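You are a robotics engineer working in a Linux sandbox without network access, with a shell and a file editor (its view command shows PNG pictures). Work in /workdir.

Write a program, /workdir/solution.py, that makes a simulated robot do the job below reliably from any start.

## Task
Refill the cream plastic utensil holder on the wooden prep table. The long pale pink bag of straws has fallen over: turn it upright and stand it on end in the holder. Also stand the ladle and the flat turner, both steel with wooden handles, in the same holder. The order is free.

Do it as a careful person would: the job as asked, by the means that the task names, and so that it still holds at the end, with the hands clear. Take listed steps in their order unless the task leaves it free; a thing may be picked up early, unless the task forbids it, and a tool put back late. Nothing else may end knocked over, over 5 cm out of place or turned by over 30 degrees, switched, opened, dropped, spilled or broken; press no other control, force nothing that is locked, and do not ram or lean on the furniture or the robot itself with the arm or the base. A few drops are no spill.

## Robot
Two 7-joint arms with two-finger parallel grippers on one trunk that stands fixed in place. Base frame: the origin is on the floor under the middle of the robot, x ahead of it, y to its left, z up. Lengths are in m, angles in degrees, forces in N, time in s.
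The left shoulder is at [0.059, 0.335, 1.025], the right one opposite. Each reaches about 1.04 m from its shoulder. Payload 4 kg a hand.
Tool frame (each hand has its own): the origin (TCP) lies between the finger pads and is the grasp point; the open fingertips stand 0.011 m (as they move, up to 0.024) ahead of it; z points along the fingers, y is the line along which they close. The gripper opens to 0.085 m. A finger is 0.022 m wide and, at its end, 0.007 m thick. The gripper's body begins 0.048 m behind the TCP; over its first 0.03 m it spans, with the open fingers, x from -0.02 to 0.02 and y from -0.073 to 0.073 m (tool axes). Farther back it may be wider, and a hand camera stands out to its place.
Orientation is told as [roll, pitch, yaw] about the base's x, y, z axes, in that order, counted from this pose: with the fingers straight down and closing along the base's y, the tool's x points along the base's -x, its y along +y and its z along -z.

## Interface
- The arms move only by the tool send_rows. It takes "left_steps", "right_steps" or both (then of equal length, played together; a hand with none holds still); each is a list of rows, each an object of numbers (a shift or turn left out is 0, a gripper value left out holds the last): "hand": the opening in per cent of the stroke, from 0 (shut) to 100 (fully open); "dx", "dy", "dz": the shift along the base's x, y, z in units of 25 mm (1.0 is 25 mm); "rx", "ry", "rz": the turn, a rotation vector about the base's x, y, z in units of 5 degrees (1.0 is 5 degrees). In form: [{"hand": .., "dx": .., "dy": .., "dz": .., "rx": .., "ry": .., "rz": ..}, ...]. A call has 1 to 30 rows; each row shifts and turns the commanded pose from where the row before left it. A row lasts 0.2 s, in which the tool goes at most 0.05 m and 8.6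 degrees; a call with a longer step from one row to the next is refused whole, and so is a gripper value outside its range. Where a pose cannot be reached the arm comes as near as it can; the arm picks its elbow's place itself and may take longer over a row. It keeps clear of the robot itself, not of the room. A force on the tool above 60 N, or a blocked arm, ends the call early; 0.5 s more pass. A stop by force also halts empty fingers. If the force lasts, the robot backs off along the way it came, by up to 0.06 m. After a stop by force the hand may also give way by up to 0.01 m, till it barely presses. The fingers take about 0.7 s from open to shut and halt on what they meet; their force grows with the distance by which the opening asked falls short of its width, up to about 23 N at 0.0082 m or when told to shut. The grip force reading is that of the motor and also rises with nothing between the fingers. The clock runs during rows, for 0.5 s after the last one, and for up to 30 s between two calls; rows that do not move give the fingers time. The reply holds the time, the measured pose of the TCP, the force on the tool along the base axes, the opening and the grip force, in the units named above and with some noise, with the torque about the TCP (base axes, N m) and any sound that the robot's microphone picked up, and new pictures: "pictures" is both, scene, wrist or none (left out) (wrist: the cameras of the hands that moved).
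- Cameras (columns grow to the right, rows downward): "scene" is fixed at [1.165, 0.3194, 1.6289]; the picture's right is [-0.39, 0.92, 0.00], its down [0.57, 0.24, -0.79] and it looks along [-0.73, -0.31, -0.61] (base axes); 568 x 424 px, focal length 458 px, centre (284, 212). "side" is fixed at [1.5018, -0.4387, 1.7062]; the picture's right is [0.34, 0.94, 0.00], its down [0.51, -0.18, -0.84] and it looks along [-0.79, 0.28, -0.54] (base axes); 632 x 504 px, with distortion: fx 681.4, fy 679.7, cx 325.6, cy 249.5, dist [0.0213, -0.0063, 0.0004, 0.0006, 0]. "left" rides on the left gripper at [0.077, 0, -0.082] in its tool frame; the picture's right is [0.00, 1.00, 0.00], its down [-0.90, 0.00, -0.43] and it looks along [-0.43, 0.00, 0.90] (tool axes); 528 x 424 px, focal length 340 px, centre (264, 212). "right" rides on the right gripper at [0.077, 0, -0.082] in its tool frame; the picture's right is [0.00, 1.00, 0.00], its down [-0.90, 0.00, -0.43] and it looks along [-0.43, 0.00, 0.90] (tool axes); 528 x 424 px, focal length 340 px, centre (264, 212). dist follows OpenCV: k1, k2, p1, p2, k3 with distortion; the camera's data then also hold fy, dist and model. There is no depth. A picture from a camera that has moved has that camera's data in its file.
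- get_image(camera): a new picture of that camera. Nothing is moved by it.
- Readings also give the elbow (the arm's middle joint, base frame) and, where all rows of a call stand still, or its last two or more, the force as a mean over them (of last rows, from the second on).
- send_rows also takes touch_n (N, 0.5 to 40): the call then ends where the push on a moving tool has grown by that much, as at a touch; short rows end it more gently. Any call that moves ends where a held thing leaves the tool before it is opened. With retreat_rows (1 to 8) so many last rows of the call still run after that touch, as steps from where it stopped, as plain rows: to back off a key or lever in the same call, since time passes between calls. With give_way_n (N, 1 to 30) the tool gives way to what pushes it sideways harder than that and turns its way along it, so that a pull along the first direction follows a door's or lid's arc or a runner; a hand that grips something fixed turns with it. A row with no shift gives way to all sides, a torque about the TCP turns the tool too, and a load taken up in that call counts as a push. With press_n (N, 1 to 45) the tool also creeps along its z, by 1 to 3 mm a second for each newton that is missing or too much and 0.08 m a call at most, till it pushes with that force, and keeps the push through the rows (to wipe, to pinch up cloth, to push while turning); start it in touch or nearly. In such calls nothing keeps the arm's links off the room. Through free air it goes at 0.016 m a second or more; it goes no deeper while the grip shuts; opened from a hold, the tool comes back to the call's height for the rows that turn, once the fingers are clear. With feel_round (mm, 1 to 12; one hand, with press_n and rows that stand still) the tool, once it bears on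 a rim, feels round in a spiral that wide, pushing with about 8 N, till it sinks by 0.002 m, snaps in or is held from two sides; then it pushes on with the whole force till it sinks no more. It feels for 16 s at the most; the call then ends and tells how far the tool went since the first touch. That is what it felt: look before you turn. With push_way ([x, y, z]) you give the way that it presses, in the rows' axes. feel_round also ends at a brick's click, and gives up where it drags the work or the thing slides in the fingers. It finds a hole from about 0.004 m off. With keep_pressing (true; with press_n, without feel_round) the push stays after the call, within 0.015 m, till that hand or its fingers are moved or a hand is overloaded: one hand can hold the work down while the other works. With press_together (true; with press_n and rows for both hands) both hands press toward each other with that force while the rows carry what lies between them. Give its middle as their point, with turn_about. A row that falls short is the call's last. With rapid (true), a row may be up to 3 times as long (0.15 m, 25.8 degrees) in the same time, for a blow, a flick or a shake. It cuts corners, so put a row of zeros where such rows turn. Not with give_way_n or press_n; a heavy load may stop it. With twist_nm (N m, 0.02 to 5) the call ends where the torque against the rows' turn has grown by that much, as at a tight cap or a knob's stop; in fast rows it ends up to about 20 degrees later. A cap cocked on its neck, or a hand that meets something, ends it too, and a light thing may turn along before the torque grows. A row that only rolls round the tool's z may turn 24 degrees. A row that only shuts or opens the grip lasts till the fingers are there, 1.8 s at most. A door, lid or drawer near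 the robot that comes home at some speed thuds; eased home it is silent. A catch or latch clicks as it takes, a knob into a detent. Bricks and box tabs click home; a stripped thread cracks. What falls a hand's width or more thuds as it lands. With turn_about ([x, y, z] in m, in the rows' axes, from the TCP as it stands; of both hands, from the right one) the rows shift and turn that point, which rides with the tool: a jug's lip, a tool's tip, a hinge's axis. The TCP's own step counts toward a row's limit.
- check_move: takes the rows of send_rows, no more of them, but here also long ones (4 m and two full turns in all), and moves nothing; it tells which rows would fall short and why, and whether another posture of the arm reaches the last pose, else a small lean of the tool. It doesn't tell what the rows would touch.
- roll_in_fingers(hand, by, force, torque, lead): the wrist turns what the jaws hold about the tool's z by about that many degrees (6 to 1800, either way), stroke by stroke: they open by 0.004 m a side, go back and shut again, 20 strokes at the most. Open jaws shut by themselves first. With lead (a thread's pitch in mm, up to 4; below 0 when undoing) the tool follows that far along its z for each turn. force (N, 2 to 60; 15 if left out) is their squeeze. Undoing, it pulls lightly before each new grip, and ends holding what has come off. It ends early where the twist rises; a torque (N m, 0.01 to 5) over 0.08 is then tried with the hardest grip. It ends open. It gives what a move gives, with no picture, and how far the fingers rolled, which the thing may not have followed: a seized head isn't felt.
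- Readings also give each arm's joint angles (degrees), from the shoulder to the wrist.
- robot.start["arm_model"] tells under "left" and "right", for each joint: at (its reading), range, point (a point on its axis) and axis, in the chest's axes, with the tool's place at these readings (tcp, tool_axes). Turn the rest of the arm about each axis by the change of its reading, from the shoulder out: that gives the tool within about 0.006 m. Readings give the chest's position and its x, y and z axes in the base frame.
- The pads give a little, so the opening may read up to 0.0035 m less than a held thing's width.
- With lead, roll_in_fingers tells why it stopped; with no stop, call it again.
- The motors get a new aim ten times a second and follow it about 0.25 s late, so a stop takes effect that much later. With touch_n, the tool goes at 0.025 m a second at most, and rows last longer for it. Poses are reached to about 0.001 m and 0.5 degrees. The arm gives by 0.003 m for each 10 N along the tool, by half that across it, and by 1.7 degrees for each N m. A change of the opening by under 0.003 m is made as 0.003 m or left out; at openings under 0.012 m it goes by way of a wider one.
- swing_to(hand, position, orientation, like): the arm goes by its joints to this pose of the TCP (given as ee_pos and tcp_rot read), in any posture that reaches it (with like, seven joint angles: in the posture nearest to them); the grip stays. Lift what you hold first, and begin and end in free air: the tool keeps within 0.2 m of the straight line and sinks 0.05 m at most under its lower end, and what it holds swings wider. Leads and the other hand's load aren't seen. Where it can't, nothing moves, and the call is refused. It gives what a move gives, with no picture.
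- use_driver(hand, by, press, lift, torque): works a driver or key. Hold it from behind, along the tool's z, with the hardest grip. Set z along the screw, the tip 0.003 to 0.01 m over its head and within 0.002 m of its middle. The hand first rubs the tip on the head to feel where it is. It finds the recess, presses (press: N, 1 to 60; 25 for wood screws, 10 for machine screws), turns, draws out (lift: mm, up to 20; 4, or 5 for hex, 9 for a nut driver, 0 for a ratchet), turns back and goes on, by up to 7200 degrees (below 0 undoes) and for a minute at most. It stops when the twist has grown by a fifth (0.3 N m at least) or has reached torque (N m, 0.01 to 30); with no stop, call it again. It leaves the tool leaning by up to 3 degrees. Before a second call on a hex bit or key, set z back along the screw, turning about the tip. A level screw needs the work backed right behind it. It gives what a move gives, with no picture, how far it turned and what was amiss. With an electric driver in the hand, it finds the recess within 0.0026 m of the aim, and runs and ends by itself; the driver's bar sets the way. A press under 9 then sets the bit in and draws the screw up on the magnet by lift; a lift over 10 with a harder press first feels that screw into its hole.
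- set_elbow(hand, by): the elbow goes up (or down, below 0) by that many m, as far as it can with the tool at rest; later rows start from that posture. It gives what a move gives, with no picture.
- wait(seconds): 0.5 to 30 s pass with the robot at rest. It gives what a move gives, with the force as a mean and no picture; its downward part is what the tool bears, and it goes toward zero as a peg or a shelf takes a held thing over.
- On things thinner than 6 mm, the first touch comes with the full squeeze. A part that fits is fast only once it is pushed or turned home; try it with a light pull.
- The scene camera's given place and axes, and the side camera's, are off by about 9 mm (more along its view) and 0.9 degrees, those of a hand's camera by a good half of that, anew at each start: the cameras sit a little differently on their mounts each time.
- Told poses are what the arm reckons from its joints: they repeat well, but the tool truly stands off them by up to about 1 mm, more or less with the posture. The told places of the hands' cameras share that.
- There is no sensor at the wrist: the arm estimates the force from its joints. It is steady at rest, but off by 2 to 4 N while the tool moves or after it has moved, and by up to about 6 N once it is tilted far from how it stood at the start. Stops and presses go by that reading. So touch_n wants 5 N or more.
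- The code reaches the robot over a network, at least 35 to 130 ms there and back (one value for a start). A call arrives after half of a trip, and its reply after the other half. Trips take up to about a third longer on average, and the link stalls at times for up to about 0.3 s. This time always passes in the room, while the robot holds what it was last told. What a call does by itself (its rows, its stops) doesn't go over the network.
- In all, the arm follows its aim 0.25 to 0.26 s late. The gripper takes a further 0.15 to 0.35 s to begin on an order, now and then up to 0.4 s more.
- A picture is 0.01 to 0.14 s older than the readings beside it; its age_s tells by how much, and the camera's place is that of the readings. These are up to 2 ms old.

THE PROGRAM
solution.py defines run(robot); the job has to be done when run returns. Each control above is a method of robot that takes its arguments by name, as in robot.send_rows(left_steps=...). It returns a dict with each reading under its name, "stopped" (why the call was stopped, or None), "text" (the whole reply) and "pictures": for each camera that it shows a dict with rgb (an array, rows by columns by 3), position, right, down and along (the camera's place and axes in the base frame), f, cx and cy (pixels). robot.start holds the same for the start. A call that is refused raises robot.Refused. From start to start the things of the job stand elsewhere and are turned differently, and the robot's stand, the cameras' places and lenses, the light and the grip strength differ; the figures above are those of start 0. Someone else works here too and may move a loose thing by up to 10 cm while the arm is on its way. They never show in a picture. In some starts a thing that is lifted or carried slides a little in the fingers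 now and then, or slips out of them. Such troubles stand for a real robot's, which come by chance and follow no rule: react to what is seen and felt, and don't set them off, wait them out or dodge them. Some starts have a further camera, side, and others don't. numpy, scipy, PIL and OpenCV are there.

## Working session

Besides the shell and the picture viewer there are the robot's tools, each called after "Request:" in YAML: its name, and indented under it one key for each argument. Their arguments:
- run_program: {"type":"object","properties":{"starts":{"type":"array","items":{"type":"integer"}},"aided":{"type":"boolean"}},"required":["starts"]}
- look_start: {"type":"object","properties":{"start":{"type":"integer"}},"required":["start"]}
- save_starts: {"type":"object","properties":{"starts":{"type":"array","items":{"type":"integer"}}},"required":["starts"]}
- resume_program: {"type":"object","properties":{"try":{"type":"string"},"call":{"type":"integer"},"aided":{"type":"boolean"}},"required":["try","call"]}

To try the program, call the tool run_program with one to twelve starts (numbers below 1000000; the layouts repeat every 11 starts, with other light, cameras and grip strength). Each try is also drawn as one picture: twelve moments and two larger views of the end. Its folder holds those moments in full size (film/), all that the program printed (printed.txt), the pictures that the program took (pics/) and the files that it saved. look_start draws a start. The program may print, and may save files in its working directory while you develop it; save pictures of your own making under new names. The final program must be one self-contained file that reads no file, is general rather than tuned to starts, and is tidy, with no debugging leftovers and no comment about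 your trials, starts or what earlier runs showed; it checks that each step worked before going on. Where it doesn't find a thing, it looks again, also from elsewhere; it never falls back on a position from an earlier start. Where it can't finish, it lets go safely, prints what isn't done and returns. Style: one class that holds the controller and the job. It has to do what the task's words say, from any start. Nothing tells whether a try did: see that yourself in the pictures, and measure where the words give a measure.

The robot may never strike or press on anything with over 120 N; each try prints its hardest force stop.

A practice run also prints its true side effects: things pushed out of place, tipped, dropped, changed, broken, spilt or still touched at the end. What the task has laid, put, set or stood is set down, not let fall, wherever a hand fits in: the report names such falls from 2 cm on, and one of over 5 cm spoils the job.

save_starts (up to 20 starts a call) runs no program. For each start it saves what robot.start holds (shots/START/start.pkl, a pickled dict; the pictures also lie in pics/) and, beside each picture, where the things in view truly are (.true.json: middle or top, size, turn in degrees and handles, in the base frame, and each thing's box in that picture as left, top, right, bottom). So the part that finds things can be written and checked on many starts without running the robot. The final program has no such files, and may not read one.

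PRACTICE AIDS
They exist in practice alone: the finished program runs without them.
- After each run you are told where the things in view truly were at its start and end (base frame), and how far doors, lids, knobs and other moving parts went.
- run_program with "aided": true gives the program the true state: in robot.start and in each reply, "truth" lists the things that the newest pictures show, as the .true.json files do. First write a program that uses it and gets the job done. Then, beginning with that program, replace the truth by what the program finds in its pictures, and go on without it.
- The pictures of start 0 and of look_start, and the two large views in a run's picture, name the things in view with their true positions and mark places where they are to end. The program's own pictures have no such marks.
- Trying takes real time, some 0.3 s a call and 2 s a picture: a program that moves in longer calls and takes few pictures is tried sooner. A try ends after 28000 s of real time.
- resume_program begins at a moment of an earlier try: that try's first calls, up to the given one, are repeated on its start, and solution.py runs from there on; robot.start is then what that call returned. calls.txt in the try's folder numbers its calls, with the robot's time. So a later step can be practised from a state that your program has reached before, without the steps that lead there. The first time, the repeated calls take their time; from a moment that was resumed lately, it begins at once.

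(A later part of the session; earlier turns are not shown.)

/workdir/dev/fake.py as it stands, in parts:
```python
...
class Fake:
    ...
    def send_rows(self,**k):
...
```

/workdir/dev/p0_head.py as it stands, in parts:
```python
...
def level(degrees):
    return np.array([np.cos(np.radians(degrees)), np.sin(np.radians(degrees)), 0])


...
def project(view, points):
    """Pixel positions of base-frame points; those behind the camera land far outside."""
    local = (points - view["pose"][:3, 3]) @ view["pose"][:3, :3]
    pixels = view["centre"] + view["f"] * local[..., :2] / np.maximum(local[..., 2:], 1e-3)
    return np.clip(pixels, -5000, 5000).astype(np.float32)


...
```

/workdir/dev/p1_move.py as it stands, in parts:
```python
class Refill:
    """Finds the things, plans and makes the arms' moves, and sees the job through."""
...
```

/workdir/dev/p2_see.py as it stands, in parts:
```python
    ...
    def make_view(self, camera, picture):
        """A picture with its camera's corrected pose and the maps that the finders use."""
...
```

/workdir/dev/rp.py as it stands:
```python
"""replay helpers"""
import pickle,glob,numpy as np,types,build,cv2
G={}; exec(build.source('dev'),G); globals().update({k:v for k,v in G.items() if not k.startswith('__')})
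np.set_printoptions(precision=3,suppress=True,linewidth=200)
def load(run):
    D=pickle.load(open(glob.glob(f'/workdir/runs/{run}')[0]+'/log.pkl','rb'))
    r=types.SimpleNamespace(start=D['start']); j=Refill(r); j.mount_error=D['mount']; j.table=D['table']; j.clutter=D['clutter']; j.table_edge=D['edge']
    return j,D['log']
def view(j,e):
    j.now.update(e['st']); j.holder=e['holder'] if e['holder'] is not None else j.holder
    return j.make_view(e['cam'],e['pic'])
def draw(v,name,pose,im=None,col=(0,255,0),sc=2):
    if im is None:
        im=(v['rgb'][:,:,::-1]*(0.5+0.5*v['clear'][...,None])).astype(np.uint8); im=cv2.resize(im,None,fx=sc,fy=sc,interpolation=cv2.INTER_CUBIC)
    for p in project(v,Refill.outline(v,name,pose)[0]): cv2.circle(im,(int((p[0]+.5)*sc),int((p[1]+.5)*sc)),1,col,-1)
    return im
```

View /workdir/dev/m.png

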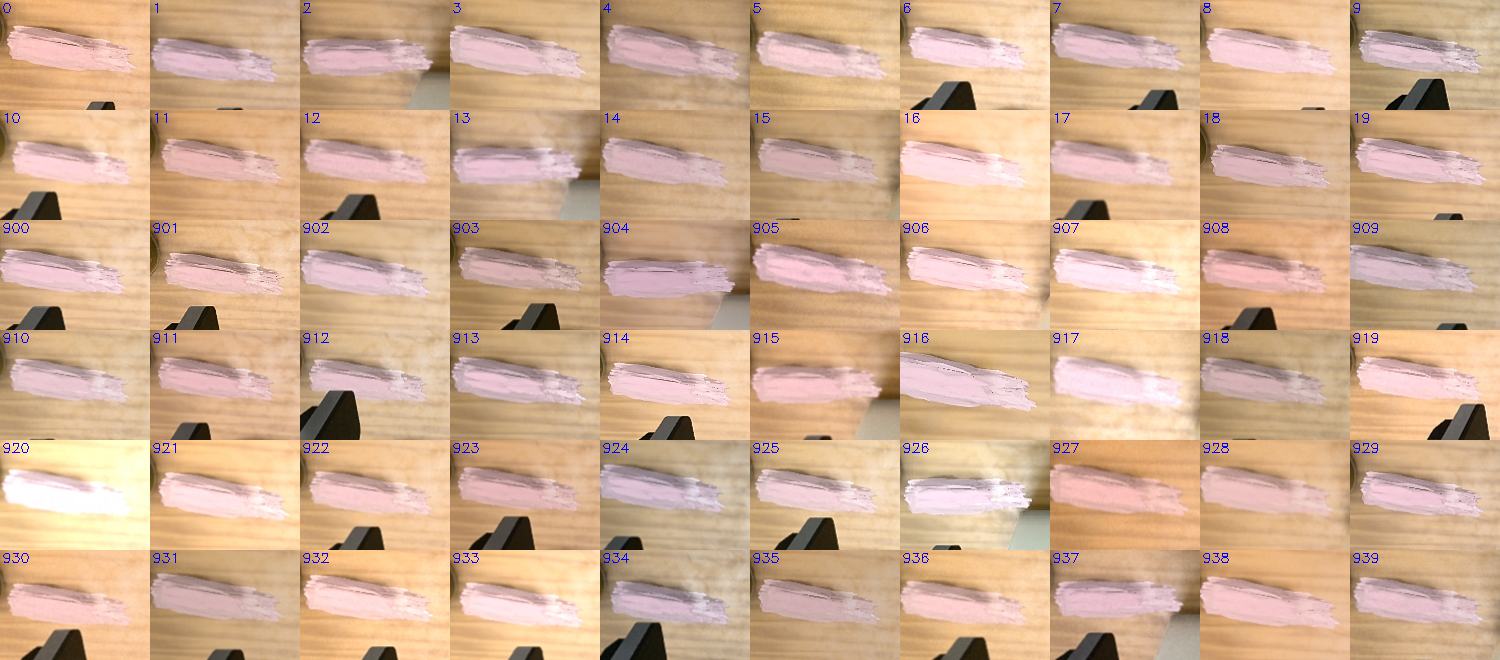

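```bash
cd /workdir/dev; cat > t5.py <<'E'
from rp import *
import json
R=[]
for s in list(range(20))+list(range(900,940)):
    st=pickle.load(open(f'/workdir/shots/{s}/start.pkl','rb')); j=Refill(types.SimpleNamespace(start=st))
    for cam in ('right','scene'):
        v=j.make_view(cam,st['pictures'][cam]); T=json.load(open(f'/workdir/shots/{s}/pics/000_{cam}.true.json'))
        T=T if isinstance(T,list) else T.get('things',T)
        b=[t for t in T if t['name']=='straw bag']
        if not b: continue
        c=v['colour']*np.float32([1,.5,.5]); w=(v['wood']>0)&(v['rgb'][...,0]<245); med=np.median(c[w],0)
        ax=level(b[0]['yaw']-90); out=[]
        for k in (-0.04,0.06):
            p=project(v,np.array(b[0]['centre'])+k*ax+0.008*Z).astype(int)
            r=5 if cam=='right' else 1
            out.append(np.median(c[p[1]-r:p[1]+r+1,p[0]-r:p[0]+r+1].reshape(-1,3),0))
        R.append((cam,s,*med,*out[0],*out[1]))
for cam in ('right','scene'):
    a=np.array([r[1:] for r in R if r[0]==cam]); a=a[np.isfinite(a).all(1)]; q=[0,5,25,50,75,95,100]; print(cam,len(a))
    for n,o in (('foot',4),('top',7)):
        red,blue=a[:,o+1],a[:,o+2]; rb,bb=red-a[:,2]+.23,blue-a[:,3]-.36
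        print(n,'raw red',np.percentile(red,q),'blue',np.percentile(blue,q),'m',np.percentile(red+blue,q))
        print(n,'bal red',np.percentile(rb,q),'blue',np.percentile(bb,q),'m',np.percentile(rb+bb,q))
E
python3 t5.py 2>&1 | grep -v Warn
```

```text
right 60
foot raw red [0.    0.102 0.146 0.175 0.197 0.235 0.262] blue [-0.029 -0.017  0.007  0.028  0.049  0.069  0.091] m [0.001 0.124 0.187 0.205 0.226 0.253 0.278]
foot bal red [0.031 0.092 0.19  0.2   0.204 0.223 0.238] blue [-0.065 -0.034 -0.002  0.012  0.03   0.05   0.06 ] m [0.085 0.142 0.184 0.203 0.221 0.235 0.244]
top raw red [-0.     0.049  0.11   0.132  0.157  0.184  0.215] blue [-0.058 -0.039 -0.016  0.006  0.025  0.047  0.074] m [-0.     0.053  0.122  0.14   0.163  0.184  0.23 ]
top bal red [0.031 0.054 0.144 0.156 0.164 0.176 0.193] blue [-0.091 -0.059 -0.025 -0.012  0.006  0.022  0.053] m [0.068 0.079 0.121 0.137 0.154 0.162 0.173]
scene 60
foot raw red [0.054 0.12  0.166 0.188 0.207 0.233 0.253] blue [-0.283 -0.035 -0.003  0.01   0.033  0.059  0.073] m [-0.059  0.103  0.179  0.201  0.219  0.241  0.254]
foot bal red [0.075 0.142 0.175 0.188 0.196 0.204 0.214] blue [-0.244 -0.017  0.004  0.023  0.048  0.066  0.1  ] m [-0.048  0.131  0.189  0.208  0.233  0.258  0.268]
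top raw red [0.056 0.1   0.137 0.165 0.182 0.22  0.266] blue [-0.422 -0.118 -0.029 -0.011  0.008  0.04   0.056] m [-0.176  0.072  0.127  0.152  0.167  0.192  0.219]
top bal red [0.073 0.131 0.149 0.16  0.17  0.204 0.238] blue [-0.333 -0.127 -0.022  0.002  0.022  0.041  0.067] m [-0.095  0.054  0.14   0.16   0.181  0.201  0.237]
```

```bash
cd /workdir/dev; cat > t6.py <<'E'
from rp import *
for run in ('011_start16','011_start8','011_start9'):
    j,L=load(run)
    for cam in ('right','left'):
        o=[]
        for e in L:
            if e['cam']!=cam: continue
            v=view(j,e); c=v['colour']*np.float32([1,.5,.5]); w=(v['wood']>0)&(v['rgb'][...,0]<245)
            o.append([*np.median(c[w],0),w.mean()])
        o=np.array(o); print(run,cam,'light',np.percentile(o[:,0],[0,50,100]),'red',np.percentile(o[:,1],[0,25,50,75,100]),'blue',np.percentile(o[:,2],[0,25,50,75,100]),'share',o[:,3].min().round(2))
E
python3 t6.py; grep -n "" ../runs/011_start6/calls.txt | awk -F'[: ]' '$3>141 && $3<161' | cut -d: -f2 | tr '\n' ';'
```

```text
011_start16 right light [4.926 5.047 5.175] red [0.238 0.255 0.263 0.267 0.274] blue [-0.422 -0.403 -0.354 -0.342 -0.329] share 0.04
011_start16 left light [4.915 5.163 5.272] red [0.189 0.207 0.209 0.213 0.234] blue [-0.423 -0.337 -0.305 -0.298 -0.257] share 0.11
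011_start8 right light [5.083 5.172 5.228] red [0.207 0.213 0.218 0.221 0.232] blue [-0.375 -0.345 -0.321 -0.312 -0.288] share 0.14
011_start8 left light [4.955 5.109 5.168] red [0.198 0.204 0.214 0.222 0.236] blue [-0.411 -0.374 -0.342 -0.319 -0.291] share 0.17
011_start9 right light [4.918 4.982 5.074] red [0.156 0.166 0.169 0.171 0.174] blue [-0.366 -0.36  -0.338 -0.326 -0.303] share 0.11
011_start9 left light [4.83  5.002 5.106] red [0.149 0.158 0.169 0.177 0.197] blue [-0.423 -0.37  -0.328 -0.309 -0.282] share 0.11
125 142.8 s send_rows;126 142.8 s get_image;127 142.9 s get_image;128 143.0 s check_move;129 144.6 s send_rows;130 144.7 s get_image;131 144.8 s get_image;132 144.9 s check_move;133 146.3 s send_rows;134 148.2 s send_rows;135 153.8 s send_rows;136 154.1 s get_image;137 154.2 s check_move;138 156.8 s send_rows;139 156.8 s get_image;140 156.9 s check_move;141 159.8 s send_rows;142 160.0 s check_move;
```

```bash
cd /workdir; awk '$2>84 && $2<98' runs/011_start2/calls.txt | tr '\n' ';'; cat > solution.py <<'E'
def run(robot):
    def show(tag, r):
        print(tag, r["clock"], r["right_opening"], r["right_grasp_force"], r["stopped"], r["right_ee_pos"])
    print(robot.start["text"][:500])
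    show("start", robot.start)
    show("wait", robot.wait(seconds=1))
    for k in range(2):
        show("shut", robot.send_rows(right_steps=[{"hand": 0}]))
    show("open", robot.send_rows(right_steps=[{"hand": 20}]))
    show("shut", robot.send_rows(right_steps=[{"hand": 0}]))
    show("wait", robot.wait(seconds=1))
    r = robot.send_rows(right_steps=[{"dz": 1.0}] * 8 + [{}] * 4, pictures="both")
    show("lift", r)
E
```

```text
66 84.1 s get_image;67 84.3 s check_move;68 85.8 s send_rows;69 88.0 s send_rows;70 93.7 s send_rows;71 93.8 s get_image;72 94.0 s check_move;73 96.6 s send_rows;74 96.8 s get_image;75 97.0 s check_move;
```

Request:
resume_program:
  try: "011_start2"
  call: 70
  aided: true

```text
start 2: the program ran to its end; ended at 109 s after 7 calls; force stops 0; side effects: farbag4 is still touched; picture: runs/014_start2/film.png
truly, at the start (base frame, m): ladle middle [0.58, 0.342, 0.793], turned 90.0 degrees; turner middle [0.478, 0.271, 0.784], turned -93.0 degrees; straw bag middle [0.528, -0.314, 0.795], turned 179.0 degrees; utensil holder middle [0.611, -0.175, 0.885], turned 90.0 degrees
truly, at the end (base frame, m): ladle middle [0.58, 0.342, 0.793], turned 90.0 degrees; turner middle [0.478, 0.271, 0.784], turned -93.0 degrees; straw bag middle [0.453, -0.086, 0.919]; utensil holder middle [0.611, -0.175, 0.885], turned 90.0 degrees; stone pestle middle [0.74, -0.165, 0.865], turned 90.0 degrees; basil bunch middle [0.74, 0.0, 0.816], turned 100.0 degrees; chilli middle [0.72, 0.12, 0.807], turned 90.0 degrees; chilli middle [0.745, 0.12, 0.807], turned 98.0 degrees; lime middle [0.74, 0.21, 0.822], turned 90.0 degrees; chilli middle [0.77, 0.12, 0.807], turned 106.0 degrees; basil bunch middle [0.82, 0.0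, 0.816], turned 75.0 degrees; wooden board middle [0.8, 0.1, 0.791], turned 90.0 degrees; stone mortar middle [0.77, -0.28, 0.823], turned 90.0 degrees; tomato middle [0.82, 0.21, 0.827], turned 90.0 degrees; morning pill box sunday lid middle [0.691, 0.31, 0.804], turned to -0.0 degrees (shut 0.0, open 110.0); morning pill box saturday lid middle [0.691, 0.34, 0.804], turned to -0.0 degrees (shut 0.0, open 110.0)
truly, parts that move: morning pill box friday lid turns from 0 (shut) to 110 (open) degrees: -0 at the start, -0 to -0 on the way, -0 at the end; morning pill box thursday lid turns from 0 (shut) to 110 (open) degrees: -0 at the start, -0 to -0 on the way, -0 at the end; morning pill box saturday lid turns from 0 (shut) to 110 (open) degrees: -0 at the start, -0 to -0 on the way, -0 at the end; morning pill box wednesday lid turns from 0 (shut) to 110 (open) degrees: -0 at the start, -0 to -0 on the way, -0 at the end; morning pill box sunday lid turns from 0 (shut) to 110 (open) degrees: -0 at the start, -0 to -0 on the way, -0 at the end; morning pill box tuesday lid turns from 0 (shut) to 110 (open) degrees: -0 at the start, -0 to -0 on the way, -0 at the end
clock: 93.7
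left_ee_pos: [0.6118, 0.142, 1.1973]
left_tcp_rot: [-1.2, 83.5, 88.6]
left_force: [2.0, -2.0, -0.1]
left_mean force: [2.0, -2.04, -0.16]
left_ft_torque: [0.16, 0.3, -0.33]
left_opening: 0.0851
left_grasp_force: 0.1
left_joint angles: [-7.9, 40.3, 8.3, 70.9, -83.5, 103.0, 113.4]
left_elbow: [0.33, 0.373, 1.3448]
right_ee_pos: [0.4623, -0.0476, 0.8098]
right_tcp_rot: [0.0, -15.1, -89.5]
right_force: [-1.1, -0.5, -0.5]
right_mean force: [-0.9, -0.52, -0.61]
right_ft_torque: [-0.03, -0.2
start 93.7 0.0023 2.4 None [0.4623, -0.0476, 0.8098]
wait 95.3 0.0023 1.4 None [0.4623, -0.0476, 0.8098]
shut 96.2 0.0023 2.1 None [0.4623, -0.0475, 0.8098]
shut 97.0 0.0023 1.9 None [0.4623, -0.0475, 0.8098]
open 98.3 0.0168 0.1 None [0.4622, -0.0475, 0.8099]
shut 103.9 0.002 14.7 None [0.4622, -0.0474, 0.8102]
wait 105.6 0.002 15.3 None [0.4622, -0.0474, 0.8101]
lift 108.6 0.002 15.6 None [0.4621, -0.0478, 1.0098]
```

```bash
cd /workdir; cat > solution.py <<'E'
def run(robot):
    def show(tag, r):
        print(tag, r["clock"], r["right_opening"], r["right_grasp_force"], r["stopped"])
    show("start", robot.start)
    show("shut moving", robot.send_rows(right_steps=[{"hand": 0, "dz": 0.02}, {"dz": -0.02}, {}, {}]))
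    show("open", robot.send_rows(right_steps=[{"hand": 20}]))
    show("shut moving", robot.send_rows(right_steps=[{"hand": 0, "dz": 0.02}, {"dz": -0.02}, {}, {}, {}, {}]))
    show("wait", robot.wait(seconds=1))
    for k in range(3):
        show("open", robot.send_rows(right_steps=[{"hand": 10}]))
        show("shut", robot.send_rows(right_steps=[{"hand": 0}]))
E
```

```text
(no output)
```

Request:
resume_program:
  try: "011_start2"
  call: 70

```text
start 2: the program ran to its end; ended at 113 s after 10 calls; force stops 0; side effects: farbag4 is still touched; picture: runs/015_start2/film.png
truly, at the start (base frame, m): ladle middle [0.58, 0.342, 0.793], turned 90.0 degrees; turner middle [0.478, 0.271, 0.784], turned -93.0 degrees; straw bag middle [0.528, -0.314, 0.795], turned 179.0 degrees; utensil holder middle [0.611, -0.175, 0.885], turned 90.0 degrees
truly, at the end (base frame, m): ladle middle [0.58, 0.342, 0.793], turned 90.0 degrees; turner middle [0.478, 0.271, 0.784], turned -93.0 degrees; straw bag middle [0.463, -0.131, 0.795]; utensil holder middle [0.611, -0.175, 0.885], turned 90.0 degrees; basil bunch middle [0.74, 0.0, 0.816], turned 100.0 degrees; stone pestle middle [0.74, -0.165, 0.865], turned 90.0 degrees; chilli middle [0.72, 0.12, 0.807], turned 90.0 degrees; chilli middle [0.745, 0.12, 0.807], turned 98.0 degrees; chilli middle [0.77, 0.12, 0.807], turned 106.0 degrees; basil bunch middle [0.82, 0.0, 0.816], turned 75.0 degrees; wooden board middle [0.8, 0.1, 0.791], turned 90.0 degrees; lime middle [0.74, 0.21, 0.822], turned 90.0 degrees; stone mortar middle [0.77, -0.28, 0.823], turned 90.0 degrees; morning pill box sunday lid middle [0.691, 0.31, 0.804], turned to -0.0 degrees (shut 0.0, open 110.0); tomato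 middle [0.82, 0.21, 0.827], turned 90.0 degrees; sour plum jar middle [0.48, -0.48, 0.88], turned 90.0 degrees
truly, parts that move: morning pill box sunday lid turns from 0 (shut) to 110 (open) degrees: -0 at the start, -0 to -0 on the way, -0 at the end
start 93.7 0.0023 2.4 None
shut moving 95.1 0.0023 1.4 None
open 96.3 0.0168 0.1 None
shut moving 103.0 0.002 15.2 None
wait 104.6 0.002 15.3 None
open 105.9 0.0079 0.3 None
shut 107.2 0.0017 21.8 None
open 108.8 0.0079 0.1 None
shut 110.0 0.0017 21.8 None
open 111.3 0.0079 0.6 None
shut 112.6 0.002 22.3 None
```

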